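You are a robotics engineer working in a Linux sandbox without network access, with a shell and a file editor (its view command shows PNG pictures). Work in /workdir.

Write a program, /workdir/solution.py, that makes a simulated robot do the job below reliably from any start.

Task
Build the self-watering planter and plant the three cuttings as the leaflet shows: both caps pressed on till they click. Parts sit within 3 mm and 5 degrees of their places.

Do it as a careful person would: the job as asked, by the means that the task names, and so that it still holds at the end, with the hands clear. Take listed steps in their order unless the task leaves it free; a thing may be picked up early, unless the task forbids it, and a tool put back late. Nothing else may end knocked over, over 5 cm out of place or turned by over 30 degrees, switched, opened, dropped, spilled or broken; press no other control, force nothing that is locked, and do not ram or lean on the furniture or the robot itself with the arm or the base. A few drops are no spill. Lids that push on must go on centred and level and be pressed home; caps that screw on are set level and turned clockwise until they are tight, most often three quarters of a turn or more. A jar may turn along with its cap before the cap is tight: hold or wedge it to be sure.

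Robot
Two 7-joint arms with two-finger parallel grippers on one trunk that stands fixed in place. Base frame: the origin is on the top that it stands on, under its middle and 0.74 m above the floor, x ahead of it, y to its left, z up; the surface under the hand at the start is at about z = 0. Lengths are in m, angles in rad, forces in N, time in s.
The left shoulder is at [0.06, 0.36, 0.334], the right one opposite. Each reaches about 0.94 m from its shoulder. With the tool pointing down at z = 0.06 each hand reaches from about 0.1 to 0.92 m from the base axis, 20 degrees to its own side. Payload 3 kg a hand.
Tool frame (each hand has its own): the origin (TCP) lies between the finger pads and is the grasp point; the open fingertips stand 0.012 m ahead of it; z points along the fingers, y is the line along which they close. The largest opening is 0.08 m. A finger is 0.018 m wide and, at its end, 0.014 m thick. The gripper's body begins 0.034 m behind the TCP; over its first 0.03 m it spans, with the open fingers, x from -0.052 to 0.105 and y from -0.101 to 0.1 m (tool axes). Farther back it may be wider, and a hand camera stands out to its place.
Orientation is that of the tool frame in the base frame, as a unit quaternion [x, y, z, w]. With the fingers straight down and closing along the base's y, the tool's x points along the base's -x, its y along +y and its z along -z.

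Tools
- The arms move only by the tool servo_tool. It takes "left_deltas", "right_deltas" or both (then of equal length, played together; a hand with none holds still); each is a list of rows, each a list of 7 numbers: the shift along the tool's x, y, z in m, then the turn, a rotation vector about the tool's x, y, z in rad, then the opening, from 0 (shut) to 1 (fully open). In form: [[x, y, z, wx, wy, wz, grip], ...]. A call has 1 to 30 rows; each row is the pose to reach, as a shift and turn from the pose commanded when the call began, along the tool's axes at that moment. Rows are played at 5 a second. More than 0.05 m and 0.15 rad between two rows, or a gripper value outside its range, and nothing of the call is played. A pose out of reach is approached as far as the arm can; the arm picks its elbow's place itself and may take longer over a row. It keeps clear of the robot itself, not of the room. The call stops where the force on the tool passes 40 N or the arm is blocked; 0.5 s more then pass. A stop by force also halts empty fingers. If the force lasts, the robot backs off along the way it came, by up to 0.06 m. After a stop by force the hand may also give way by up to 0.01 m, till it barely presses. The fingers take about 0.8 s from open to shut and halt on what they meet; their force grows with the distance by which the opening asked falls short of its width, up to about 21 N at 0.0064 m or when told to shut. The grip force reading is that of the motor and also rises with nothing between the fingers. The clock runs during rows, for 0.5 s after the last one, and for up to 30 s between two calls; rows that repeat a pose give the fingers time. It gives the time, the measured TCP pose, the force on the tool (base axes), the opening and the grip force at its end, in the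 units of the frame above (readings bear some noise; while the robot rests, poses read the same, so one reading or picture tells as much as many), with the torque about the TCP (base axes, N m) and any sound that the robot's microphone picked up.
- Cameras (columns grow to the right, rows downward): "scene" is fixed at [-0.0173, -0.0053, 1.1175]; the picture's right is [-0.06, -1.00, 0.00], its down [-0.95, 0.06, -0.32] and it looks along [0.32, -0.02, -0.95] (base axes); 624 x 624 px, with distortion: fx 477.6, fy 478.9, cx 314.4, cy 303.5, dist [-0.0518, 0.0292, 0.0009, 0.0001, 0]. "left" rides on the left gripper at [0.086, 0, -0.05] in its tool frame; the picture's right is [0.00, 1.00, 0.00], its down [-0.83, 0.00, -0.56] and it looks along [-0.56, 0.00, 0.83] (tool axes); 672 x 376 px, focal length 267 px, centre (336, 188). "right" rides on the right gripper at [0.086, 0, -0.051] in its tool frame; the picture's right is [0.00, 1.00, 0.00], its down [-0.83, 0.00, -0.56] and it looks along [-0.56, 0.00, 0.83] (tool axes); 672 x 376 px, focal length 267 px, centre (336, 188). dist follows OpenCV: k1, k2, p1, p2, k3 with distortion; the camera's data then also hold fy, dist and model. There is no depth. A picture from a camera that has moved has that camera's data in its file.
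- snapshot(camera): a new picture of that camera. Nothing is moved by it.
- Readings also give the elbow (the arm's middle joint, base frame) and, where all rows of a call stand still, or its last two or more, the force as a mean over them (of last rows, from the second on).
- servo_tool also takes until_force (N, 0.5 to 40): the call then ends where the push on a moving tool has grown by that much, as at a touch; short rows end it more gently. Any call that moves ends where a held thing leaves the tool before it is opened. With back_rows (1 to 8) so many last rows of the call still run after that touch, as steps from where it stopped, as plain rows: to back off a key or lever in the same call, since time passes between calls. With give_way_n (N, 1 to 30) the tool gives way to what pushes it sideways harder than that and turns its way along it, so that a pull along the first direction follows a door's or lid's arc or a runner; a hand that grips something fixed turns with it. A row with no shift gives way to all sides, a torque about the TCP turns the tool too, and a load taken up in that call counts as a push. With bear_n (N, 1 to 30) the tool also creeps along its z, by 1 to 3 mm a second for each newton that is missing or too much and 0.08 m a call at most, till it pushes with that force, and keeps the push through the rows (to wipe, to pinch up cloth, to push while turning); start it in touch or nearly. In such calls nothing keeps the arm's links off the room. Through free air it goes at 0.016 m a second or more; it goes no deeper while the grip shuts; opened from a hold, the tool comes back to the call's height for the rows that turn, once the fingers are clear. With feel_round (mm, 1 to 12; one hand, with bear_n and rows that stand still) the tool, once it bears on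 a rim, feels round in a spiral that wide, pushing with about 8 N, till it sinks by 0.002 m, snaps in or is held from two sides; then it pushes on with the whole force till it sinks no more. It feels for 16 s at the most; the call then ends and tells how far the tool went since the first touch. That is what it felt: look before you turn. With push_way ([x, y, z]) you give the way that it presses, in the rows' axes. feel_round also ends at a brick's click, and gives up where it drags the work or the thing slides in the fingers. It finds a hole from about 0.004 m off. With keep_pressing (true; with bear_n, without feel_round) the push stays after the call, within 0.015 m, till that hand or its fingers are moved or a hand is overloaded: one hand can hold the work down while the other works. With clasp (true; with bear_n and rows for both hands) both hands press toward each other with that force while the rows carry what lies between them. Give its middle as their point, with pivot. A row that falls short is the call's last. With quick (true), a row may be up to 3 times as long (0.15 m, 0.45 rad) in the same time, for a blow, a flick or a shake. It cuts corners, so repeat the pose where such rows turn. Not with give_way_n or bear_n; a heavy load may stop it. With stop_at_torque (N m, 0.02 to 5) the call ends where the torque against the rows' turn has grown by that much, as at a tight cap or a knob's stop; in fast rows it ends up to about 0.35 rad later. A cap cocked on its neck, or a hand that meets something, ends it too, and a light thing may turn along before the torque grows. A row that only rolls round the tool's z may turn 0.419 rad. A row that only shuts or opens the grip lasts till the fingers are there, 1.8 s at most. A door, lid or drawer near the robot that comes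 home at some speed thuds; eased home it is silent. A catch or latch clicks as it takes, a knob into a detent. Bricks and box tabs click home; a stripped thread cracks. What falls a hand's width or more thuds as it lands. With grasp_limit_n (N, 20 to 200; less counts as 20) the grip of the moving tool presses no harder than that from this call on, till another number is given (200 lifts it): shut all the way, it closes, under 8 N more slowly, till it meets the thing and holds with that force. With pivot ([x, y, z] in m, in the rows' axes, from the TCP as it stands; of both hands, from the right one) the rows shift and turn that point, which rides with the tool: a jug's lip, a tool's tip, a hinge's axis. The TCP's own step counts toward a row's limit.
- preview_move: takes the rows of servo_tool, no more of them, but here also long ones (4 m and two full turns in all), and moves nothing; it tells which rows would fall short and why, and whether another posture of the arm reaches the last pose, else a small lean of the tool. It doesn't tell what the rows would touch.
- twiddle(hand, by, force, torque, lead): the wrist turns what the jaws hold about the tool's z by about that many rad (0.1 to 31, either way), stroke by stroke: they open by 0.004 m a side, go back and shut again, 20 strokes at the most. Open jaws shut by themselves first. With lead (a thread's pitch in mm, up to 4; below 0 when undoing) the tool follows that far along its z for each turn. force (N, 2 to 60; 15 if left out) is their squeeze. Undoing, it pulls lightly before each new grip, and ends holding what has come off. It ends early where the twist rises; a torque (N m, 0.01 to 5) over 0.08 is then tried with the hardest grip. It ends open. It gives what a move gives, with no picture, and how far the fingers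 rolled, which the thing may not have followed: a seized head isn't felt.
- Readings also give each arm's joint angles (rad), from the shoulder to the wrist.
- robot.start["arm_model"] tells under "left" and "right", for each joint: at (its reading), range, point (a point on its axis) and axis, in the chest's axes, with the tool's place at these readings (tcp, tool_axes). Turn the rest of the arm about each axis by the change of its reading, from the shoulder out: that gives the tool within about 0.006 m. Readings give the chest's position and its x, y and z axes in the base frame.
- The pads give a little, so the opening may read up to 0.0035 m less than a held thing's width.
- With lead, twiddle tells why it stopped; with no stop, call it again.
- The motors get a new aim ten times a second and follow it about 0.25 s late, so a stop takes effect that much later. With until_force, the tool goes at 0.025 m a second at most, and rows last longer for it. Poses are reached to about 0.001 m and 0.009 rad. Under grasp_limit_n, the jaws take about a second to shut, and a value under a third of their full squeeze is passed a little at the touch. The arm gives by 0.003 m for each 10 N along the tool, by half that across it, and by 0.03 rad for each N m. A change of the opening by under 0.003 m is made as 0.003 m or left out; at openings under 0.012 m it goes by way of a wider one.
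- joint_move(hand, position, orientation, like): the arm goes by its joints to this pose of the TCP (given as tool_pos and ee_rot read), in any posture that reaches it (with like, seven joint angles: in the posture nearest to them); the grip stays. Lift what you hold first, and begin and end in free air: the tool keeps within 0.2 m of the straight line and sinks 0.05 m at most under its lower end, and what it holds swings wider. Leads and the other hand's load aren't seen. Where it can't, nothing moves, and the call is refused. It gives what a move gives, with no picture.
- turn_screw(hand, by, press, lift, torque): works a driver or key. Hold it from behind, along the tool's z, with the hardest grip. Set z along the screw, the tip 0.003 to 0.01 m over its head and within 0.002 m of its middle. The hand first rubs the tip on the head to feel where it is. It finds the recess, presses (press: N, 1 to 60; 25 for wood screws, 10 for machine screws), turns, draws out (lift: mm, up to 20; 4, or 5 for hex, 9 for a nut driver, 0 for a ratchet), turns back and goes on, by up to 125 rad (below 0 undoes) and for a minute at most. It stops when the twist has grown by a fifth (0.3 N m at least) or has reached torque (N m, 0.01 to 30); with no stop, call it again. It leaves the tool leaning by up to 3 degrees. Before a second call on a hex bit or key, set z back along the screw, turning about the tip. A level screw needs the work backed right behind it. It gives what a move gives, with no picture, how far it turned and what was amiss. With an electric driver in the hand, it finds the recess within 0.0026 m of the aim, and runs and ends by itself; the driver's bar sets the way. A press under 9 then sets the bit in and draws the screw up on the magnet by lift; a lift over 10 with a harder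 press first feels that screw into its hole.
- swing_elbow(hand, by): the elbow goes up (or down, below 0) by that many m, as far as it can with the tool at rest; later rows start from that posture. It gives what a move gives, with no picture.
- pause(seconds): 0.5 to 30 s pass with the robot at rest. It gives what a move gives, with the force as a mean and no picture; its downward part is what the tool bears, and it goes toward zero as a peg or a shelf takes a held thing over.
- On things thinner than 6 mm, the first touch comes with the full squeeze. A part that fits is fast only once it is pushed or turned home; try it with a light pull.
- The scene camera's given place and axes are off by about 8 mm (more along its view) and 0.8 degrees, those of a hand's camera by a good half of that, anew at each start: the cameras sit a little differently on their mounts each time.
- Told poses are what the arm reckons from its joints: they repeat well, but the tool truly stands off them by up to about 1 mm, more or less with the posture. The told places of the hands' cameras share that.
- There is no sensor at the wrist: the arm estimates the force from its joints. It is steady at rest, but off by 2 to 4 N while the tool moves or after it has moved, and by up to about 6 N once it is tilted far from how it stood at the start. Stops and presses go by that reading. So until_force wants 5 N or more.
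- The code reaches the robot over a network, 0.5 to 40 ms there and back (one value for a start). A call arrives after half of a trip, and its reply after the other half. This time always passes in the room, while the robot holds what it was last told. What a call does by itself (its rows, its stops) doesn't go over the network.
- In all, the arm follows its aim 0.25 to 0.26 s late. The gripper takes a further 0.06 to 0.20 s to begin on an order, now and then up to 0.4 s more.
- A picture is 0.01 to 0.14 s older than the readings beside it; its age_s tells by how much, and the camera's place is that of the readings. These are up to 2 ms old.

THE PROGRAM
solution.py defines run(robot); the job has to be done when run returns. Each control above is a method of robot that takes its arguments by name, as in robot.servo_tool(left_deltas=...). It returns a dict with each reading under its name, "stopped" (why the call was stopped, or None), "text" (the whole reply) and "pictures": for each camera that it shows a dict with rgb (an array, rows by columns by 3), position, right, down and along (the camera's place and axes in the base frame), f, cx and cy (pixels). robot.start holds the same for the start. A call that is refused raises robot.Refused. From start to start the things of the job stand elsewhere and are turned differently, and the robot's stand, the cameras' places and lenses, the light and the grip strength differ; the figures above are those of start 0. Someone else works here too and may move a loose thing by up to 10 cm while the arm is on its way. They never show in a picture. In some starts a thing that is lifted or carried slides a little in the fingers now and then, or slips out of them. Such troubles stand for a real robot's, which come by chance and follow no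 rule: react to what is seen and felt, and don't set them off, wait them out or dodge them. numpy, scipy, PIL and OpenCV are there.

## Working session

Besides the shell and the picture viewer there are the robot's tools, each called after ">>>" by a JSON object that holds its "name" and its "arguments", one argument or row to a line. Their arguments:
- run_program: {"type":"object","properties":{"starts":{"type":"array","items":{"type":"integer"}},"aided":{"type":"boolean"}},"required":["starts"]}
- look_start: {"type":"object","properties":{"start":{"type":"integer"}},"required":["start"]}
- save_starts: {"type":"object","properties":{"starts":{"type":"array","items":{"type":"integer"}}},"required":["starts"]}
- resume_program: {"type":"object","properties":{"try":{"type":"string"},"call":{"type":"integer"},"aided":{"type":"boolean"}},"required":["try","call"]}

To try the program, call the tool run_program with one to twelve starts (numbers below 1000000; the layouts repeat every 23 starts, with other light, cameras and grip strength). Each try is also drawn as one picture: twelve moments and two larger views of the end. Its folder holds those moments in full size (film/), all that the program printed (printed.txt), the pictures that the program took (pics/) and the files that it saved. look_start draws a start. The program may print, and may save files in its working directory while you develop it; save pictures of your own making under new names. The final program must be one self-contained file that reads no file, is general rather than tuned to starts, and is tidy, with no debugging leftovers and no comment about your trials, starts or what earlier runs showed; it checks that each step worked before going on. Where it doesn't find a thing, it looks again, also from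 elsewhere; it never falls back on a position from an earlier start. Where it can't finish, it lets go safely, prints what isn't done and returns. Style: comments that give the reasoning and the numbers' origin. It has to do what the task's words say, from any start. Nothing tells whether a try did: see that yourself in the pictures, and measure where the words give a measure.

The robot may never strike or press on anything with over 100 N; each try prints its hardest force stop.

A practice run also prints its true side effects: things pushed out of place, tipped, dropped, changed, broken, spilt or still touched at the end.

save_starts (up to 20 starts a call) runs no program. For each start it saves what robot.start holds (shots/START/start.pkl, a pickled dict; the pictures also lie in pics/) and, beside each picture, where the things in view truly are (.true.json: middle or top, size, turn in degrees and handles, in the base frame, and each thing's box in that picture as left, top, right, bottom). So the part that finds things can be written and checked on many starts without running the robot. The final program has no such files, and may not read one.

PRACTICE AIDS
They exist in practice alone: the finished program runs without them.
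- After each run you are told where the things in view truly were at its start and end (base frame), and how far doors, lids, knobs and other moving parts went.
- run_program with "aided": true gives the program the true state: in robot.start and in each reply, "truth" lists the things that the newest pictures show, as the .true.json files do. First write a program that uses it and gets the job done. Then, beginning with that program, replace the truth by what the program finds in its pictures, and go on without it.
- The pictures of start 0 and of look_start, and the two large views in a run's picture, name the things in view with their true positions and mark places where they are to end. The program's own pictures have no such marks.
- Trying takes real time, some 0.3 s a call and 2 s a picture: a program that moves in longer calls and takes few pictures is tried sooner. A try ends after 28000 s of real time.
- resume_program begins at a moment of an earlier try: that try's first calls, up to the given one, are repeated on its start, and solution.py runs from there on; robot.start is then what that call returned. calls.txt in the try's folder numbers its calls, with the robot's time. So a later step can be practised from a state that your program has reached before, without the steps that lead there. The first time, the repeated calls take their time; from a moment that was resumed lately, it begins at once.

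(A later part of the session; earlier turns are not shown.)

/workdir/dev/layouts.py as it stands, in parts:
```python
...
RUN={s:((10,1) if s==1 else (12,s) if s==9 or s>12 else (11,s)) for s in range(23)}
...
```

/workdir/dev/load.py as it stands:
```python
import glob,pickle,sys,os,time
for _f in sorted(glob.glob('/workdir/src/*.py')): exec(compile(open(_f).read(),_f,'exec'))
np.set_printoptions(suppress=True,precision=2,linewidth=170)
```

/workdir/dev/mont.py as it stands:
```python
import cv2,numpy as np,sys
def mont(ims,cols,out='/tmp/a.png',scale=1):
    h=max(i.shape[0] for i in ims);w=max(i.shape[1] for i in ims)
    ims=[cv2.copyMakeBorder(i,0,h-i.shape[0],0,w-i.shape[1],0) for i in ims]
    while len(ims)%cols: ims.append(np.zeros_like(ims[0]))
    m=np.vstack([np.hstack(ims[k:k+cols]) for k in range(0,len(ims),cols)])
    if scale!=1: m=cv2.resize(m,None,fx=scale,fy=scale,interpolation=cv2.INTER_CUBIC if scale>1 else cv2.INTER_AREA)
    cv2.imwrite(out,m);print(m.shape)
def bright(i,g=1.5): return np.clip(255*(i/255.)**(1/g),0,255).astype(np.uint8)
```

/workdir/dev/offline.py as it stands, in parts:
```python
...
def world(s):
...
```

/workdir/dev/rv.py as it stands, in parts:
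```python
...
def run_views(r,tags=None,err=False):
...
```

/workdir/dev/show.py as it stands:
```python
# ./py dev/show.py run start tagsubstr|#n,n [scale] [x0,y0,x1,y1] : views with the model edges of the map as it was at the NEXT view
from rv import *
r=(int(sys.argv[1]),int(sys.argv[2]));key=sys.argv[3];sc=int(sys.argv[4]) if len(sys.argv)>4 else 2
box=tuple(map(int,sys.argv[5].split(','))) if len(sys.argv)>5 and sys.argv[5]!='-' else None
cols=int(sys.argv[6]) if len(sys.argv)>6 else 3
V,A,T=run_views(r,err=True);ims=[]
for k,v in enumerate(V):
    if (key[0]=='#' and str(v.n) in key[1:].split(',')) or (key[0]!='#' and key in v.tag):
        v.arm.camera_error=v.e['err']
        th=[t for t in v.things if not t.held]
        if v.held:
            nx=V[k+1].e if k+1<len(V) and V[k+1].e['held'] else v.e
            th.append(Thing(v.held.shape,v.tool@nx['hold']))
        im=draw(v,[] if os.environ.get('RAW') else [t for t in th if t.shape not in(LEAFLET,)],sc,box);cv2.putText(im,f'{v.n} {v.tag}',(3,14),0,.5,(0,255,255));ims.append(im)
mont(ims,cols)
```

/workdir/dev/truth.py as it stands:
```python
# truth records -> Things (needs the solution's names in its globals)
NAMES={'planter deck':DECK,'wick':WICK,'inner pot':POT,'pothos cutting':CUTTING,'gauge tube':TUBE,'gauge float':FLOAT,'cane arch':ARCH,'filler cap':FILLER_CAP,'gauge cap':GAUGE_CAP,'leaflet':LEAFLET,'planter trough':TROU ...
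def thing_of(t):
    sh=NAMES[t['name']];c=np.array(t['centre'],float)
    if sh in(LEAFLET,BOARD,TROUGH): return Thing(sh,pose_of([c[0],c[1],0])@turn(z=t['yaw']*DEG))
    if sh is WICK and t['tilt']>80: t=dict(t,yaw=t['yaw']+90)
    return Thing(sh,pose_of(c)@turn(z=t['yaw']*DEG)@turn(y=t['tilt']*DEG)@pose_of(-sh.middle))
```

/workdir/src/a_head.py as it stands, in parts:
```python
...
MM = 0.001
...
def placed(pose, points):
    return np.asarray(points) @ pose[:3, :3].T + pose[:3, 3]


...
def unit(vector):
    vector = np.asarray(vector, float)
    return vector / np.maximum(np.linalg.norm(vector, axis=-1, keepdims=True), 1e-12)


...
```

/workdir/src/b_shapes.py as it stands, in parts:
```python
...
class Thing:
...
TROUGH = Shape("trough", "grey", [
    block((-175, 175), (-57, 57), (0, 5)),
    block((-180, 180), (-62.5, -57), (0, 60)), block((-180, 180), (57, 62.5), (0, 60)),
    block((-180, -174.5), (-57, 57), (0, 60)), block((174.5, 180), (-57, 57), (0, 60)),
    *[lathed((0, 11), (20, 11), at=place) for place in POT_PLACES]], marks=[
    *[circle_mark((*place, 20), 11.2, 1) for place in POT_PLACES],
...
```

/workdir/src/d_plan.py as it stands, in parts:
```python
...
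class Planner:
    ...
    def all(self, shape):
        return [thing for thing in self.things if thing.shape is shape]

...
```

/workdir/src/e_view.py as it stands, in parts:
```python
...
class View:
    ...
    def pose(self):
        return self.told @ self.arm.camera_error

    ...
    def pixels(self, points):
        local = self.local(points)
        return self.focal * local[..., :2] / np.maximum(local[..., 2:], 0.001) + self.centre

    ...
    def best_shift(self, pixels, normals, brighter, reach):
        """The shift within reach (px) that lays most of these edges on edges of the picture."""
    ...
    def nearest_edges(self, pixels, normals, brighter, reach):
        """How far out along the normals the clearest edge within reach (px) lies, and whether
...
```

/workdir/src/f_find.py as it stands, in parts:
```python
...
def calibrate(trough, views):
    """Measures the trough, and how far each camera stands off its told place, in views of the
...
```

```bash
cd /workdir && dev/lg 017 15 p 165 "find .*False False\|  fed True \[.\{1,14\} -\?[01]\.[0-9]\] " | awk -F'[#\\]]' '$2>=100 && $2<=800' | head -60
```

```text
[164s #116] inspect cutting 5 [ 233. -740.   60.] 1.96/0.53@232,-740,60/0 [ 2.9 -0.3  0. ] tilt 0.0/0 yaw -141.5/-142.0
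[190s #137] inspect cutting 5 [ 501. -729.   60.] 1.83/0.50@500,-728,60/0 [-0.4 -0.6  0. ] tilt 0.0/0 yaw 10.8/10.0
[229s #166] inspect gauge cap 5 [136. 125.  15.] 1.83/0.45@135,125,15/89 1.64/0.45@136,123,15/90 [1.6 1.2 0. ] tilt 89.9/90
[229s #166] PLAN wick left [ 200. -238.   18.] g 0 p2y177 p2y-70 0.13 True
[249s #179] TROUBLE something is not where it was
[280s #203] find wick [ 200. -238.   18.] True 2.13/0.63@199,-237,18/0 2.09/0.63@199,-238,18/178 [1.8 0.1 0. ] tilt 0.0/0
[280s #203] PLAN wick left [ 199.8 -237.9   18. ] g 0 p9y-176 p9y-71 0.18 True
[296s #214] SHORT , 0.55, -1.424] left_elbow: [0.117, 0.114, 0.541] left hand out of reach, approached as far as the arm can: row 9 (row 9: the arm would meet the ro
[296s #214] TROUBLE the fingers met something on their way to the wick
[345s #251] inspect wick 5 [ 198. -237.   18.] 1.58/0.55@198,-236,18/0 1.49/0.55@197,-236,18/179 [0.3 1.2 0. ] tilt 0.0/0
[345s #251] PLAN wick left [ 198.3 -236.8   18. ] g 0 p1y1 p1y-68 0.14 True
[382s #278]   sits wick 0.84 57 0.9249674 [ 0.4  0.5 -1.2] 0.00 err [ 1.6 -3.3 -1.2] tilt 0.0/0
[384s #279] PLAN wick right [ 442.5 -368.1   18. ] g 0 p19y26 p19y63 0.49 True
[424s #307]   sits wick 0.76 50 0.9522401 [-0.4  0.1 -0.4] 0.00 err [ 0.8  0.3 -0.4] tilt 0.0/0
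[425s #308] PLAN wick left [ 174.1 -424.2   18. ] g 0 p42y14 p42y-120 5.03 [396. 257.   0.]
[500s #340] PLAN wick left [396.7 257.9  18. ] g 0 p7y-100 p7y17 0.12 True
[539s #368]   sits wick 0.80 56 0.9327078 [ 0.  -0.2 -0.4] 0.00 err [ 2.8  1.2 -0.4] tilt 0.0/0
[541s #369] PLAN deck left [483.6  95.7  18. ] g 0 p-2y-82 p-2y0 0.05 True
[578s #395]   fed True [-0.1 -0.2  3.1] [-2.3 -0.8 -2. ]
[596s #396]   felt [-3.2  1.2 -1.1] [-5.4  8.3  7.1]
[600s #399]   sits deck 0.77 248 0.56387794 [-3.3  1.2  0.7] 0.89 err [ 3.2 -0.3  0.7] tilt 0.0/0 yaw -88.9/-89.0
[620s #415] REFUSED joint_move it found no way there; nothing moved
[642s #429] inspect deck 5 None  [ 6.5 -1.6  0. ] tilt 0.0/0 yaw -89.8/-89.0
[720s #483] NOWAY left [ 0.  -0.5 -0.   1.5 -0.   2.1  0. ] [-2.6 -0.9  0.   2.9  0.1  1.6  0.2]
[720s #483] NOWAY left [ 0.  -0.5 -0.   1.5 -0.   2.1  0. ] [-2.7 -0.9  0.   2.8  0.   1.9  0.1]
[744s #498] find deck [ 294. -197.   69.] True 1.19/0.21@293,-197,69/0 0.80/0.21@293,-196,69/0 [ 2.7  0.7 -1.6] tilt 0.0/0 yaw -88.8/-89.0
[744s #498] PLAN deck left [ 293.7 -197.3   69.4] g 0 p4y-179 p4y-180 0.06 True
[759s #505] TROUBLE something is not where it was
[778s #522] find deck None None  None
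[839s #562] NOWAY right [ 2.4 -0.7  0.   2.9 -0.   1.7 -0.1] [ 0.2 -0.6  0.   2.8  0.6  1.2  1. ]
[874s #583] NOWAY right [ 1.3  0.5  0.   1.6 -0.3  1.5 -0.6] [ 2.3  0.2  0.   2.2 -1.   1.4 -0.7]
[888s #591] NOWAY left [ 0.  -0.5  0.   1.5  0.   2.1  0. ] [-2.5 -0.9  0.   2.9  0.   1.6  0. ]
[888s #591] NOWAY left [ 0.  -0.5  0.   1.5  0.   2.1  0. ] [-2.5 -0.8  0.   2.9 -0.   1.7 -0. ]
[909s #602] REFUSED joint_move it found no way there; nothing moved
[936s #619] find deck [ 293. -198.   68.] True 1.35/0.31@292,-197,68/0 0.96/0.31@294,-197,69/0 [ 1.5  0.4 -2.7] tilt 0.0/0 yaw -88.9/-89.0
[936s #619] PLAN deck left [ 292.5 -197.6   68.3] g 0 p-3y-179 p-3y-180 0.05 True
[948s #624] TROUBLE something is not where it was
[974s #644] find deck [ 293. -198.   71.] True 1.39/0.21@293,-197,70/0 0.86/0.21@293,-197,71/0 [ 2.1  0.2 -0.1] tilt 0.0/0 yaw -88.9/-89.0
[974s #644] PLAN deck left [ 293.1 -197.8   70.9] g 0 p-6y1 p-6y0 0.05 True
[988s #654] TROUBLE something is not where it was
[1013s #674] find deck None None  None
[1067s #709] NOWAY right [ 2.3 -0.7  0.1  2.8 -0.   1.4 -0.1] [ 0.8  0.1  0.   2.2 -0.3  1.3 -0.6]
[1115s #740] NOWAY left [ 0.  -0.5 -0.   1.5  0.   2.1  0. ] [-2.6 -0.9  0.   2.9  0.1  1.8  0.2]
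[1115s #740] NOWAY left [ 0.  -0.5 -0.   1.5  0.   2.1  0. ] [-2.7 -1.4  0.   2.8  0.1  1.8  1.1]
[1137s #754] find deck [ 294. -197.   71.] True 1.44/0.31@294,-197,70/0 1.03/0.31@294,-197,70/0 [ 3.2  0.5 -0.5] tilt 0.0/0 yaw -88.7/-89.0
[1137s #754] PLAN deck left [ 294.2 -197.5   70.5] g 0 p2y1 p2y0 0.05 True
[1158s #766] TROUBLE something is not where it was
[1177s #783] find deck None None 0.47/0.14@293,-144,18/0 0.47/0.14@294,-146,23/0 None
```

```bash
cd /workdir && export OMP_NUM_THREADS=1 && cat > /tmp/f.py <<'EOF'
from rv import *
ims=[]
for s in (2,14,15):
    V,A,T=run_views((17,s),['survey'])
    for side in ('left','right'):
        W=[v for v in V if v.arm.side==side]
        im=np.median([v.rgb for v in W],0).astype(np.uint8)[265:376,150:522]
        im=(255*(im/255.)**.6).astype(np.uint8)
        ims.append(cv2.resize(im[...,::-1],None,fx=2.5,fy=2.5,interpolation=cv2.INTER_CUBIC))
mont(ims,2)
EOF
./py /tmp/f.py; ./py - <<'EOF'
import pickle
d=pickle.load(open('/workdir/runs/017_start14/dev.pkl','rb'))
last=None
for v in d['views']:
    for t in v['truth'] or []:
        if t['name']=='filler cap' and t['centre'][2]>.05:
            k=(t['centre'],t['foot_top_z'],t['tilt'])
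            if k!=last: print(v['n'],v['tag'],k); last=k
EOF
grep -h "fed" runs/015*/log.txt | sed -n 4p; for s in 12 14; do grep -A14 "PLAN deck" runs/017_start$s/log.txt | grep fed | head -1; done
```

```text
(834, 1860, 3)
342 lifted filler cap ([0.284, 0.63, 0.055], [0.045, 0.065], 0)
348 hover filler cap ([0.323, -0.041, 0.104], [0.094, 0.114], 0)
350 hover filler cap ([0.323, -0.04, 0.096], [0.086, 0.106], 0)
356 left filler cap ([0.323, -0.041, 0.078], [0.068, 0.088], 0)
652 left gauge float ([0.324, -0.041, 0.078], [0.068, 0.088], 0)
710 pick cane arch ([0.324, -0.04, 0.078], [0.068, 0.088], 0)
[518s #287]   fed True [-0.2  0.3  3.8] [-2.1 -0.3 -1.1]
```

View /tmp/a.png

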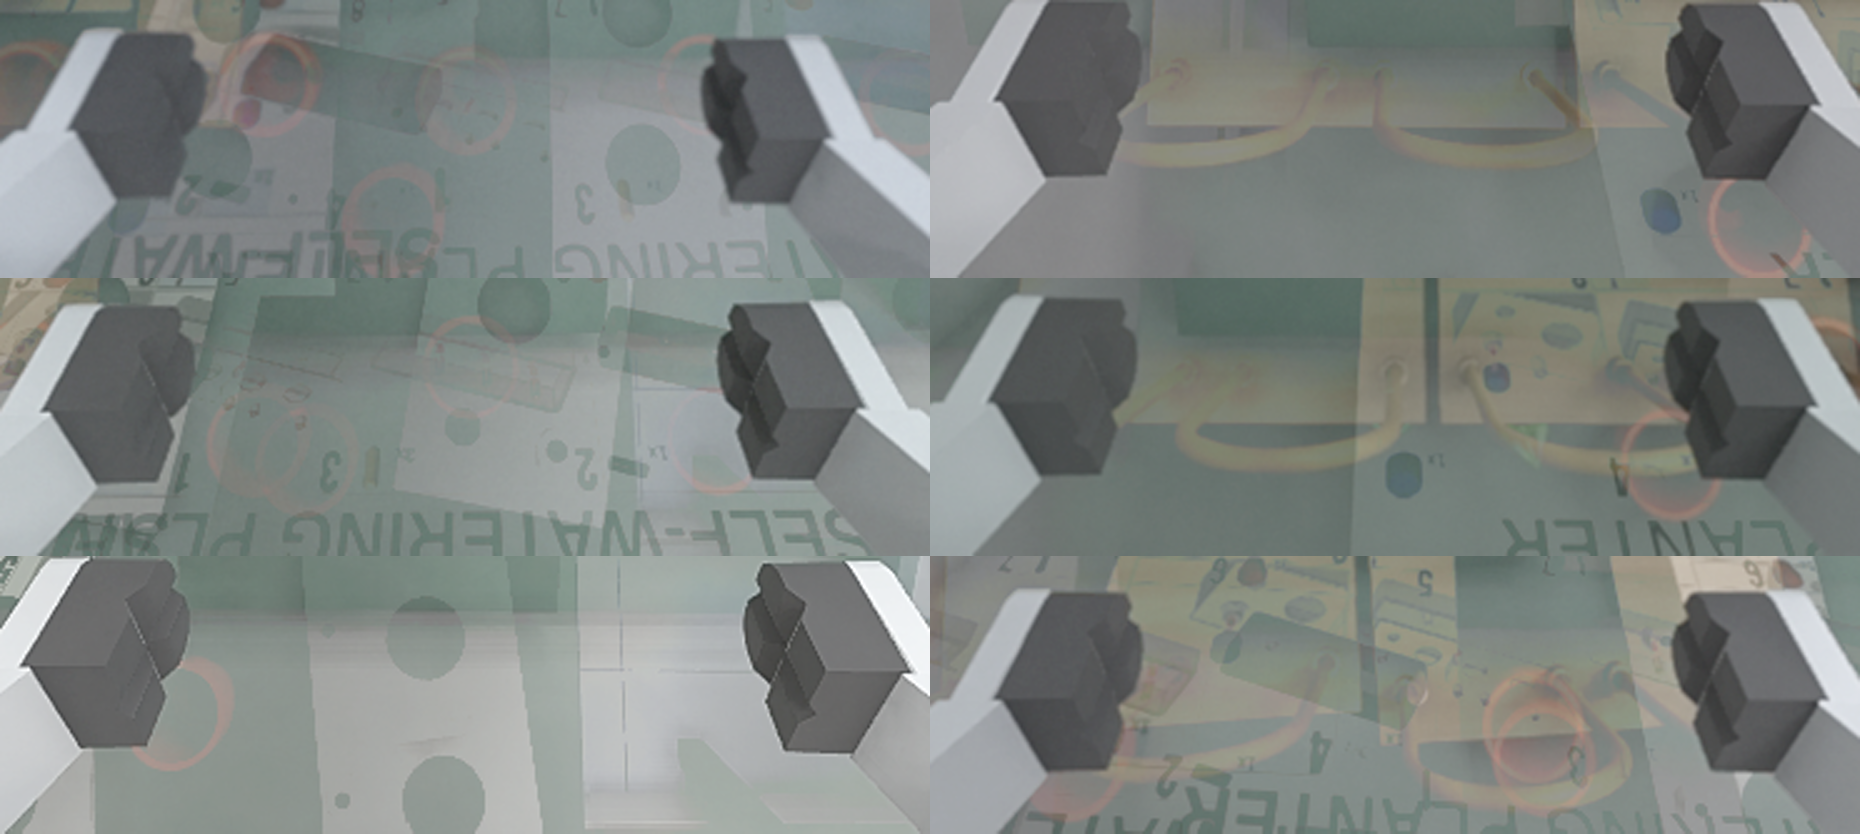

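```bash
cd /workdir && export OMP_NUM_THREADS=1 && ./py - <<'EOF'
import pickle
for r in ('015_start0','017_start12','017_start14','017_start15'):
  d=pickle.load(open(f'/workdir/runs/{r}/dev.pkl','rb'))
  for nm,z0 in (('filler cap',.07),('gauge cap',.1)):
    last=None;o=[]
    for v in d['views']:
      for t in v['truth'] or []:
        if t['name']==nm and z0<t['centre'][2]<z0+.0165:
            k=(t['foot_top_z'][0],t['foot_top_z'][1],t['centre'][2],t['tilt'])
            if k!=last: o.append((v['n'],v['tag'][:6],k)); last=k
    print(r,nm,o[:4])
EOF
grep -h "touch \|pressed" runs/015*/log.txt; awk -F'[#\\]]' '$2>=350 && $2<=370' runs/017_start14/log.txt | grep -v "hold\|measure\|arrived" | cut -c1-150; sed -n 360,370p runs/017_start14/calls.txt; cat dev/load.py; cat dev/t_cal.py | head -30
```

```text
015_start0 filler cap [(319, 'left f', (0.068, 0.088, 0.078, 0)), (342, 'pick p', (0.067, 0.087, 0.077, 0))]
015_start0 gauge cap [(510, 'left g', (0.096, 0.134, 0.115, 0)), (530, 'pick c', (0.095, 0.133, 0.114, 0))]
017_start12 filler cap [(459, 'left f', (0.068, 0.088, 0.078, 0)), (475, 'pick p', (0.067, 0.087, 0.077, 0)), (907, 'inspec', (0.07, 0.098, 0.084, 12)), (911, 'inspec', (0.073, 0.094, 0.083, 1))]
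017_start12 gauge cap [(685, 'left g', (0.096, 0.134, 0.115, 0)), (705, 'pick c', (0.095, 0.133, 0.114, 0)), (903, 'inspec', (0.095, 0.133, 0.114, 1)), (907, 'inspec', (0.095, 0.134, 0.114, 2))]
017_start14 filler cap [(356, 'left f', (0.068, 0.088, 0.078, 0))]
017_start14 gauge cap [(685, 'left g', (0.096, 0.134, 0.115, 0)), (710, 'pick c', (0.095, 0.133, 0.114, 0))]
017_start15 filler cap [(994, 'left f', (0.068, 0.088, 0.078, 0)), (1017, 'pick p', (0.067, 0.087, 0.077, 0)), (1637, 'inspec', (0.063, 0.1, 0.081, 30))]
017_start15 gauge cap []
[596s #330]   touch [ 1.2 -1.5  1.2] [-1.1 -0.1  0.9]
[598s #331]   pressed 15 [ 1.4 -2.   1.2] [-1.5 -0.4  0.8] False
[602s #333]   pressed 25 [ 1.5 -2.4  0.9] [-3.4  5.4 16.5] False
[607s #335]   pressed 35 [ 1.2 -1.9  0. ] [-1.3 -1.   1.8] True
[909s #518]   touch [0.6 0.1 1.5] [-1.3 -0.6  2.4]
[912s #519]   pressed 15 [0.6 0.6 1.4] [-2.2 -1.7  3.6] False
[916s #521]   pressed 25 [ 1.1 -0.4  0.9] [-2.9  0.6 15.3] False
[921s #523]   pressed 35 [ 1.4 -1.4  0. ] [-3.7  4.9 30.1] True
[531s #353]   fed True [ 0.4 -0.3  1.4] [-0.1  0.   1.6]
[535s #356]   sits filler cap 0.81 129 0.9525662 [ 0.4 -0.4  0.7] 0.00 err [ 0.6  0.1 -0.3] tilt 0.0/0
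[535s #356]   TRUE ([0.323, -0.041, 0.078], [0.068, 0.088], 0, 171.0)
[551s #366]   touch [0.3 0.2 1.3] [-1.7  0.4  3.4]
[554s #368] PLAN pot left [416.1 124.2  20. ] g 0 p25y-9 p25y-13 0.64 True
360 542.6 s servo_tool
361 544.4 s joint_move
362 546.2 s joint_move
363 547.3 s servo_tool
364 547.3 s snapshot
365 549.1 s servo_tool
366 550.9 s servo_tool
367 552.0 s servo_tool
368 553.5 s servo_tool
369 557.4 s joint_move
370 559.2 s joint_move
import glob,pickle,sys,os,time
for _f in sorted(glob.glob('/workdir/src/*.py')): exec(compile(open(_f).read(),_f,'exec'))
np.set_printoptions(suppress=True,precision=2,linewidth=170)
from offline import *
for s in map(int,sys.argv[1:]):
    V,A,_=run_views(RUN[s]);P=world(s);t0=time.time();rnd=np.random.default_rng(0)
    S=[v for v in V if v.tag=='survey']
    for a in A.values(): set_gains(a,[v for v in S if v.arm is a])
    tb=table_edges(S);p,m=next(search(TROUGH,Evidence(S,'grey',[],tb,tb,.07),rnd));tr=Thing(TROUGH,p);u=P.all(TROUGH)[0];d0=(tr.middle-u.middle)[:2]/MM
    r=calibrate(tr,[v for v in V if v.tag=='calib'])
    print(s,f'{m:.2f} {r:.2f}',d0.round(),((tr.middle-u.middle)[:2]/MM).round(1),round(yaw_of(tr.pose)/DEG,2),*[np.r_[a.camera_error[:3,3]/MM,rotation_vector(a.camera_error[:3,:3])/MM].round() for a in A.values()],f'{time.time()-t0:.0f}s',flush=True)
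```

```bash
cd /workdir && cat > solution.py <<'EOF'
import re
import numpy as np
from scipy.spatial.transform import Rotation
def run(robot):
    def tell(r):
        t = r['text']
        print(r['stopped'], '|', re.findall(r'.{0,40}(?:heard|snap|click).{0,100}', t), '|', {s: (r[s + '_tool_pos'], r[s + '_force']) for s in ('left', 'right') if r[s + '_tool_pos'][2] < .3})
    def cap():
        r = robot.snapshot(camera=side)
        print([(t['centre'], t['foot_top_z']) for t in r['truth'] if t['name'] == 'filler cap'])
    tell(robot.start)
    side = min(('left', 'right'), key=lambda s: robot.start[s + '_tool_pos'][2])
    cap()
    for force in (10, 15, 25, 35):
        tell(robot.servo_tool(**{side + '_deltas': [[0, 0, -.004, 0, 0, 0, 0]] * 2}))
        tell(robot.servo_tool(**{side + '_deltas': [[0, 0, .001 * k, 0, 0, 0, 0] for k in range(1, 21)]}, until_force=force))
        cap()
EOF
```

```text
(no output)
```

>>> {"name": "resume_program", "arguments": {
  "try": "017_start14",
  "call": 366,
  "aided": true
}}

```text
start 14: the program ran to its end; ended at 566 s after 13 calls; force stops 0; side effects: planter filler is still touched; picture: runs/018_start14/film.png
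truly, at the start (base frame, m): planter deck middle [0.323, 0.431, 0.018], turned -10.0 degrees; inner pot middle [0.455, 0.263, 0.02], turned 178.0 degrees; wick middle [0.603, -0.277, 0.018], turned 158.0 degrees; inner pot middle [0.416, 0.124, 0.02], turned -166.0 degrees; pothos cutting middle [0.524, -0.218, 0.06], turned -110.0 degrees; inner pot middle [0.466, 0.031, 0.02], turned -51.0 degrees; pothos cutting middle [0.416, -0.064, 0.06], turned -179.0 degrees; gauge tube middle [0.425, -0.385, 0.048], turned 71.0 degrees; gauge float middle [0.241, -0.277, 0.058], turned -90.0 degrees; cane arch middle [0.421, -0.169, 0.092], turned -90.0 degrees; cane arch middle [0.421, -0.294, 0.092], turned -90.0 degrees; filler cap middle [0.284, 0.63, 0.01], turned -115.0 degrees; gauge cap middle [0.193, 0.591, 0.015], turned -20.0 degrees; leaflet middle [0.647, 0.073, 0.133], turned -90.0 degrees; parts board middle [0.336, -0.232, 0.015], turned -90.0 degrees; planter trough middle [0.295, 0.1, 0.03], turned -90.0 degrees
truly, at the end (base frame, m): planter deck middle [0.295, 0.099, 0.071], turned -90.0 degrees; inner pot middle [0.455, 0.263, 0.02], turned 178.0 degrees; pothos cutting middle [0.656, -0.262, 0.06], turned 95.0 degrees; wick middle [0.287, 0.214, 0.026], turned -150.0 degrees; inner pot middle [0.416, 0.124, 0.02], turned -166.0 degrees; pothos cutting middle [0.524, -0.218, 0.06], turned -110.0 degrees; wick middle [0.287, 0.125, 0.026], turned 45.0 degrees; inner pot middle [0.466, 0.031, 0.02], turned -51.0 degrees; pothos cutting middle [0.416, -0.064, 0.06], turned -179.0 degrees; gauge float middle [0.241, -0.277, 0.058], turned -90.0 degrees; cane arch middle [0.421, -0.169, 0.092], turned -90.0 degrees; filler cap middle [0.323, -0.041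, 0.078], turned 171.0 degrees; gauge cap middle [0.193, 0.591, 0.015], turned -20.0 degrees; planter trough middle [0.295, 0.1, 0.03], turned -90.0 degrees; parts board middle [0.336, -0.232, 0.015], turned -90.0 degrees; leaflet middle [0.647, 0.073, 0.133], turned -90.0 degrees
stopped in row 7 (right hand): the force on the tool changed by as much as was asked; the commanded pose now lies on the row's line, as far along as the tool got | ['heard: snap'] | {'right': ([0.3236, -0.0405, 0.1004], [-1.7, 0.4, 3.4])}
[([0.323, -0.041, 0.078], [0.068, 0.088])]
None | [] | {'right': ([0.3231, -0.0405, 0.104], [-0.6, -0.1, 1.1])}
stopped in row 5 (right hand): the force on the tool changed by as much as was asked; the commanded pose now lies on the row's line, as far along as the tool got | [] | {'right': ([0.3234, -0.0404, 0.1005], [-0.3, 0.8, 2.1])}
[([0.323, -0.041, 0.078], [0.068, 0.088])]
None | [] | {'right': ([0.323, -0.0407, 0.1043], [-1.4, 0.1, 0.5])}
stopped in row 10 (right hand): the force on the tool changed by as much as was asked; the commanded pose now lies on the row's line, as far along as the tool got | [] | {'right': ([0.3234, -0.0404, 0.1003], [-1.4, 1.1, 2.0])}
[([0.323, -0.041, 0.078], [0.068, 0.088])]
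None | [] | {'right': ([0.3231, -0.0408, 0.1041], [-0.2, 0.8, 2.1])}
stopped in row 14 (right hand): the force on the tool changed by as much as was asked; the commanded pose now lies on the row's line, as far along as the tool got | [] | {'right': ([0.3232, -0.0403, 0.1002], [-0.5, 0.7, 2.5])}
[([0.323, -0.041, 0.078], [0.068, 0.088])]
None | [] | {'right': ([0.3232, -0.0406, 0.1038], [-0.7, -0.6, 1.5])}
stopped in row 17 (right hand): the force on the tool changed by as much as was asked; the commanded pose now lies on the row's line, as far along as the tool got | [] | {'right': ([0.3235, -0.0404, 0.1001], [-2.0, 0.7, 1.7])}
[([0.323, -0.041, 0.078], [0.068, 0.088])]
```

```bash
cd /workdir && export OMP_NUM_THREADS=1 && cat dev/layouts.py | head -12; cat > dev/t_fing.py <<'EOF'
from offline import *
import pickle
out=[]
for s in range(23):
    V,A,_=run_views(RUN[s],['calib']);u=world(s).all(TROUGH)[0];tr=Thing(TROUGH,u.pose.copy())
    r=calibrate(tr,V)
    for a in A.values():
        W=[v for v in V if v.arm is a]
        if not W: continue
        v=W[0]; v.rgb=np.median([w.rgb for w in W],0).astype(np.uint8); v.__dict__.pop('smooth',None)
        P=[];N=[]
        for side in (-1,1):
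            h=v.width/2/MM
            for p,q in (([9,h+10,-4],[9,h+10,8]),([6,h+9,-7],[-7,h+9,-7])):
                pts=placed(v.tool,np.linspace(p,q,12)*[1,side,1]*MM);px=v.pixels(pts);d=unit(px[-1]-px[0]);n=d[::-1]*[1,-1];n*=np.sign(n[0])*side
                P.append(pts);N.append(np.tile(n,(12,1)))
        P=np.vstack(P);N=np.vstack(N);px=v.pixels(P);b=-np.ones(len(P))
        sh=v.best_shift(px,N,b,12);o,g=v.nearest_edges(px+sh,N,b,4);o=o+N@sh
        # offsets as mm along y
        dy=np.sum((v.pixels(P+v.tool[:3,1]*MM*np.repeat([-1,1],24)[:,None])-px)*N,1)
        e=(o/dy).reshape(4,12);f=[np.polyval(np.polyfit(np.linspace(0,1,12),x,1),[0,1]) for x in e]
        out.append(np.ravel(f));print(s,a.side,f'{r:.2f} {v.width/MM:.1f}',g.sum(),np.ravel(f).round(1),np.round([np.std(x-np.polyval(np.polyfit(np.arange(12),x,1),np.arange(12))) for x in e],2).max())
out=np.array(out);print(np.median(out,0),out.mean(0),out.std(0),sep='\n')
EOF
./py dev/t_fing.py | tail -22
```

```text
# merged truth per layout
from rv import *
sys.path.insert(0,'/workdir');import tab
RUN={s:((10,1) if s==1 else (12,s) if s==9 or s>12 else (11,s)) for s in range(23)}
def recs(s):
    T=list(pickle.load(open(rundir(RUN[s])+'/dev.pkl','rb'))['truth'])
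    for k in (s,s+23,s+46):
        if os.path.exists(f'/workdir/shots/{k}'):
            for t in tab.things(k):
                if t['name'] in NAMES and not any(o['name']==t['name'] and np.linalg.norm(np.subtract(o['centre'],t['centre']))<.012 for o in T): T.append(t)
    return T
if __name__=='__main__':
13 right 0.95 80.0 35 [-0.5 -0.5  0.9 -0.1 -0.4 -0.5  0.3  0.9] 0.76
14 left 0.97 80.1 30 [-0.7 -0.8  0.3  1.1 -1.  -1.2  0.3  0.2] 0.48
14 right 0.97 80.1 26 [-1.2 -1.2  0.6  0.5 -1.  -1.1  0.6  0.7] 0.51
15 left 0.92 80.1 36 [ 1.5 -0.4  1.4  1.1 -1.7 -1.9 -0.8 -0.7] 0.64
15 right 0.92 80.1 28 [-1.6 -1.6 -0.3 -0.2 -0.  -0.2  0.8  0.6] 0.58
16 left 0.95 80.0 40 [-2.  -2.2 -0.1 -1.5  0.6  0.4  2.3  2.6] 0.44
16 right 0.95 80.0 32 [-1.9 -2.  -1.4 -1.7  1.2  1.   2.   1.8] 0.47
17 left 0.93 80.0 42 [-1.  -1.   1.1 -1.5 -0.5 -0.7  0.6  1.8] 0.57
17 right 0.93 80.0 40 [-1.2 -1.3  0.4 -0.  -0.3 -0.3  1.2  1.9] 0.61
18 left 0.95 80.1 31 [-1.  -1.1  0.2 -1.  -0.2 -0.3  0.5  0.8] 0.63
18 right 0.95 80.1 39 [-1.5 -1.5 -0.6 -0.7  0.6  0.5 -0.1  1.6] 0.64
19 left 0.95 79.9 42 [-0.7 -0.8  1.3 -0.1 -0.  -0.3  1.   1.5] 0.57
19 right 0.95 79.9 40 [-0.5 -0.5  0.2 -0.1 -0.3 -0.4 -0.5  0.1] 0.46
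20 left 0.95 79.9 42 [-0.4 -0.5  0.6  1.1 -0.7 -0.9  0.4  0.5] 0.66
20 right 0.95 79.9 41 [ 0.1  0.1  0.6  1.4 -0.2 -0.3  0.1  0.2] 0.51
21 left 0.96 79.9 39 [-0.5 -0.6 -0.2 -0.1  0.  -0.3  0.9  1.4] 0.5
21 right 0.96 79.9 32 [-1.2 -1.2  0.8  0.6 -1.1 -1.1  0.8  0.8] 0.58
22 left 0.96 80.0 43 [-1.2 -1.3  0.3  0.5 -0.2 -0.5  1.2  1. ] 0.56
22 right 0.96 80.0 28 [-1.3 -1.3 -0.8  0.2 -0.2 -0.3  0.9  1.2] 0.57
[-1.02 -1.09  0.06 -0.14 -0.14 -0.27  0.82  1.03]
[-0.85 -0.94 -0.06 -0.26 -0.06 -0.22  0.71  0.86]
[1.02 0.94 0.94 1.03 0.83 0.83 1.18 1.18]
```

```bash
cd /workdir && export OMP_NUM_THREADS=1 && cat > /tmp/f.py <<'EOF'
from offline import *
ims=[]
for s in (14,22):
    V,A,_=run_views(RUN[s],['calib']);u=world(s).all(TROUGH)[0];tr=Thing(TROUGH,u.pose.copy());calibrate(tr,V)
    for v in (V[0],V[3]):
        im=cv2.resize((255*(v.rgb[...,::-1]/255.)**.6).astype(np.uint8),None,fx=4,fy=4,interpolation=cv2.INTER_CUBIC)
        for side in (-1,1):
            h=v.width/2/MM
            for p,q in (([9,h+10,-4],[9,h+10,8]),([6,h+9,-7],[-7,h+9,-7])):
                for x in v.pixels(placed(v.tool,np.linspace(p,q,12)*[1,side,1]*MM)): cv2.circle(im,tuple(((x+.5)*4).astype(int)),1,(0,0,255),-1)
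        ims.append(np.hstack([im[260*4:370*4,140*4:250*4],im[260*4:370*4,422*4:532*4]]))
mont(ims,2)
EOF
./py /tmp/f.py
```

```text
(880, 1760, 3)
```

View /tmp/a.png

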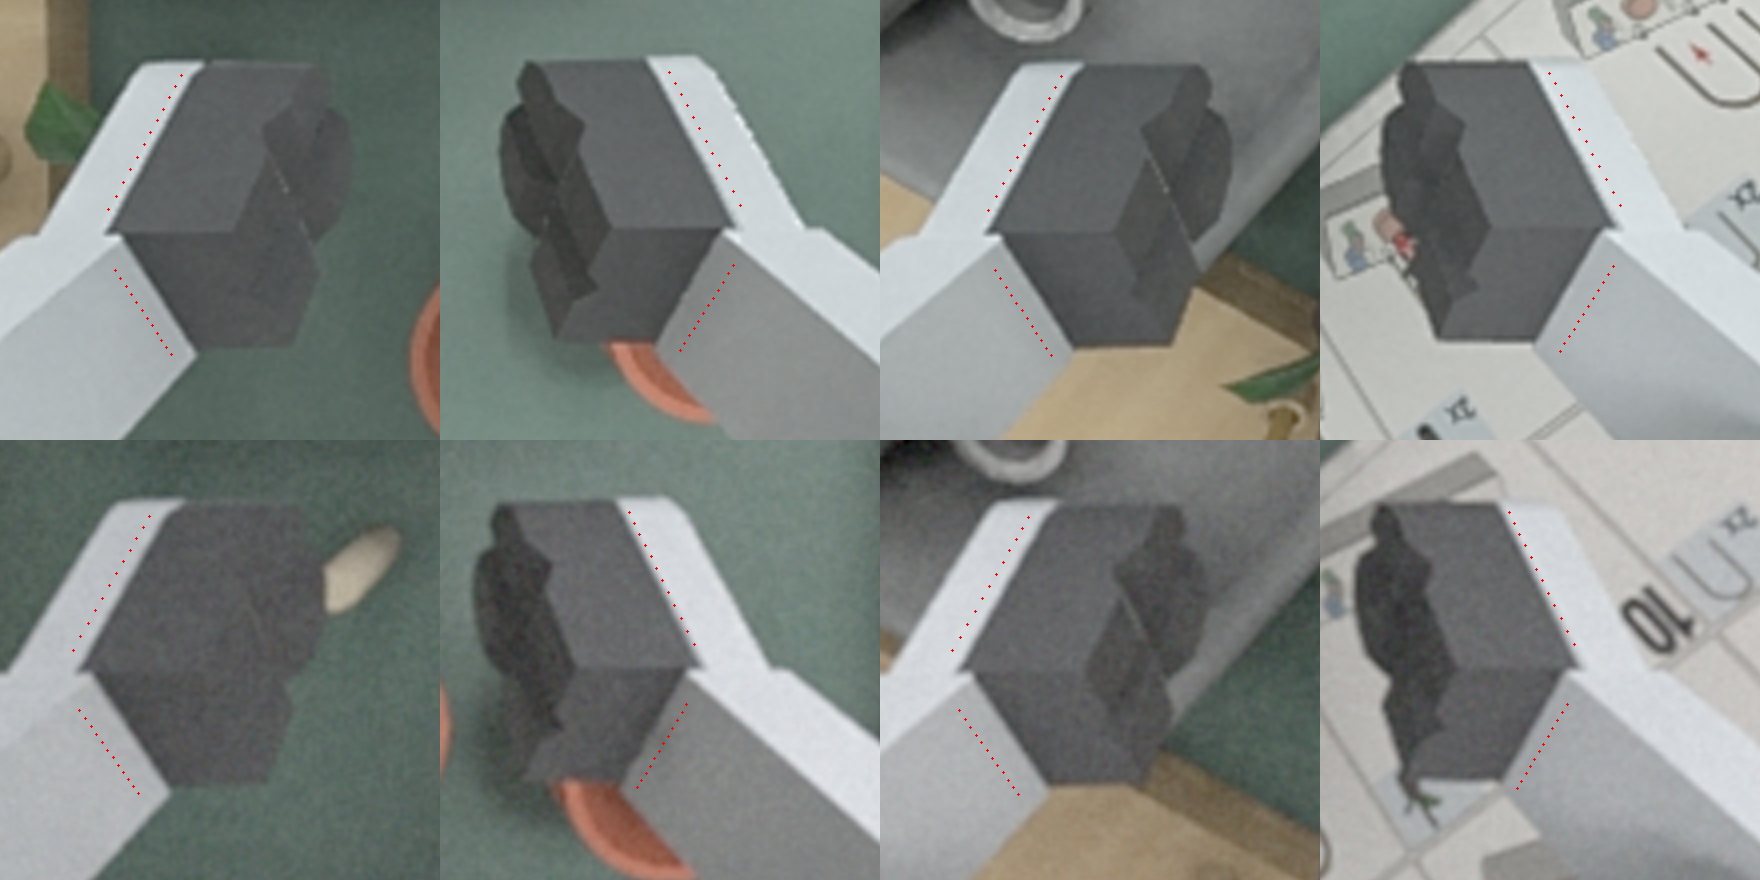

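```bash
cd /workdir && export OMP_NUM_THREADS=1 && sed -i 's/(\[9,h+10,-4\],\[9,h+10,8\]),(\[6,h+9,-7\],\[-7,h+9,-7\])/([9,h+9.3,-4],[9,h+9.3,8]),([6,h+7.5,-7],[-6,h+7.5,-7])/; s/nearest_edges(px+sh,N,b,4)/nearest_edges(px+sh,N,b,6)/' dev/t_fing.py && ./py dev/t_fing.py | tail -12
```

```text
18 right 0.95 80.1 48 [-0.8 -0.8 -2.5 -2.4  1.3  1.2 -0.3 -0.5] 0.03
19 left 0.95 79.9 48 [ 0.  -0.1 -0.4 -0.4  0.7  0.3 -0.   0.1] 0.04
19 right 0.95 79.9 48 [ 0.2  0.1 -1.1 -1.   0.4  0.2 -0.8 -0.8] 0.04
20 left 0.95 79.9 48 [ 0.3  0.2 -0.1 -0.1 -0.  -0.2 -0.7 -0.6] 0.03
20 right 0.95 79.9 48 [ 0.8  0.8 -0.2 -0.2  0.5  0.4 -0.5 -0.6] 0.03
21 left 0.96 79.9 48 [ 0.2  0.  -0.7 -0.7  0.7  0.4  0.  -0. ] 0.03
21 right 0.96 79.9 48 [-0.5 -0.5 -0.4 -0.3 -0.3 -0.5  0.  -0.2] 0.06
22 left 0.96 80.0 48 [-0.5 -0.6 -1.2 -1.2  0.5  0.2 -0.   0. ] 0.04
22 right 0.96 80.0 48 [-0.5 -0.6 -1.2 -1.2  0.5  0.3 -0.  -0.2] 0.06
[-0.37 -0.46 -1.13 -1.06  0.56  0.38 -0.1  -0.18]
[-0.22 -0.32 -0.98 -0.96  0.63  0.44 -0.15 -0.16]
[0.99 0.97 0.89 0.88 0.82 0.8  0.83 0.81]
```

```bash
cd /workdir && export OMP_NUM_THREADS=1 && ./py dev/show.py 17 12 '#370,391,412' 3 236,40,436,240 3 >/dev/null && cp /tmp/a.png /tmp/a1.png && awk -F'[#\\]]' '$2>=575 && $2<=581' runs/017_start14/log.txt | grep "measure\|hold" | cut -c1-150 && ./py dev/show.py 17 14 '#579,581,634' 3 236,120,436,320 3 && ./py -c "
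import cv2,numpy as np
a,b=cv2.imread('/tmp/a1.png'),cv2.imread('/tmp/a.png');w=max(a.shape[1],b.shape[1])
cv2.imwrite('/tmp/a.png',np.vstack([np.pad(x,((0,0),(0,w-x.shape[1]),(0,0))) for x in (a,b)]))"; grep -h SHORT runs/017_start{7,9,15}/log.txt | cut -c1-260 | awk 'NR==1||NR==25||NR>42'
```

```text
[885s #581]   hold 0.50 0.90 254 [-0.1  0.3 -0.2] [ 0.1 -0.  -0.3] err [ 1.2  0.1 -1.3] tilt 1.1/3
[885s #581]   measure gauge tube 0.45 60 0.38762423 [ 0.9 -0.6  0. ] err [ 0.4 -0.2 -0.5] tilt 0.0/0
(600, 1800, 3)
[336s #223] SHORT 0.735, -1.972] left_elbow: [0.115, 0.1199, 0.549] left hand out of reach, approached as far as the arm can: row 2 (row 2: the arm would meet the robot's body; short by 0.003 m and 0.0 rad) right_tool_
[429s #288] SHORT .056, -0.595] left_elbow: [0.148, 0.1509, 0.5691] left hand out of reach, approached as far as the arm can: row 3 (row 3: the arm would meet the robot's body; short by 0.008 m and 0.0 rad) right_tool_
[296s #214] SHORT , 0.55, -1.424] left_elbow: [0.117, 0.114, 0.541] left hand out of reach, approached as far as the arm can: row 9 (row 9: the arm would meet the robot's body; short by 0.006 m and 0.0 rad) right_tool_
```

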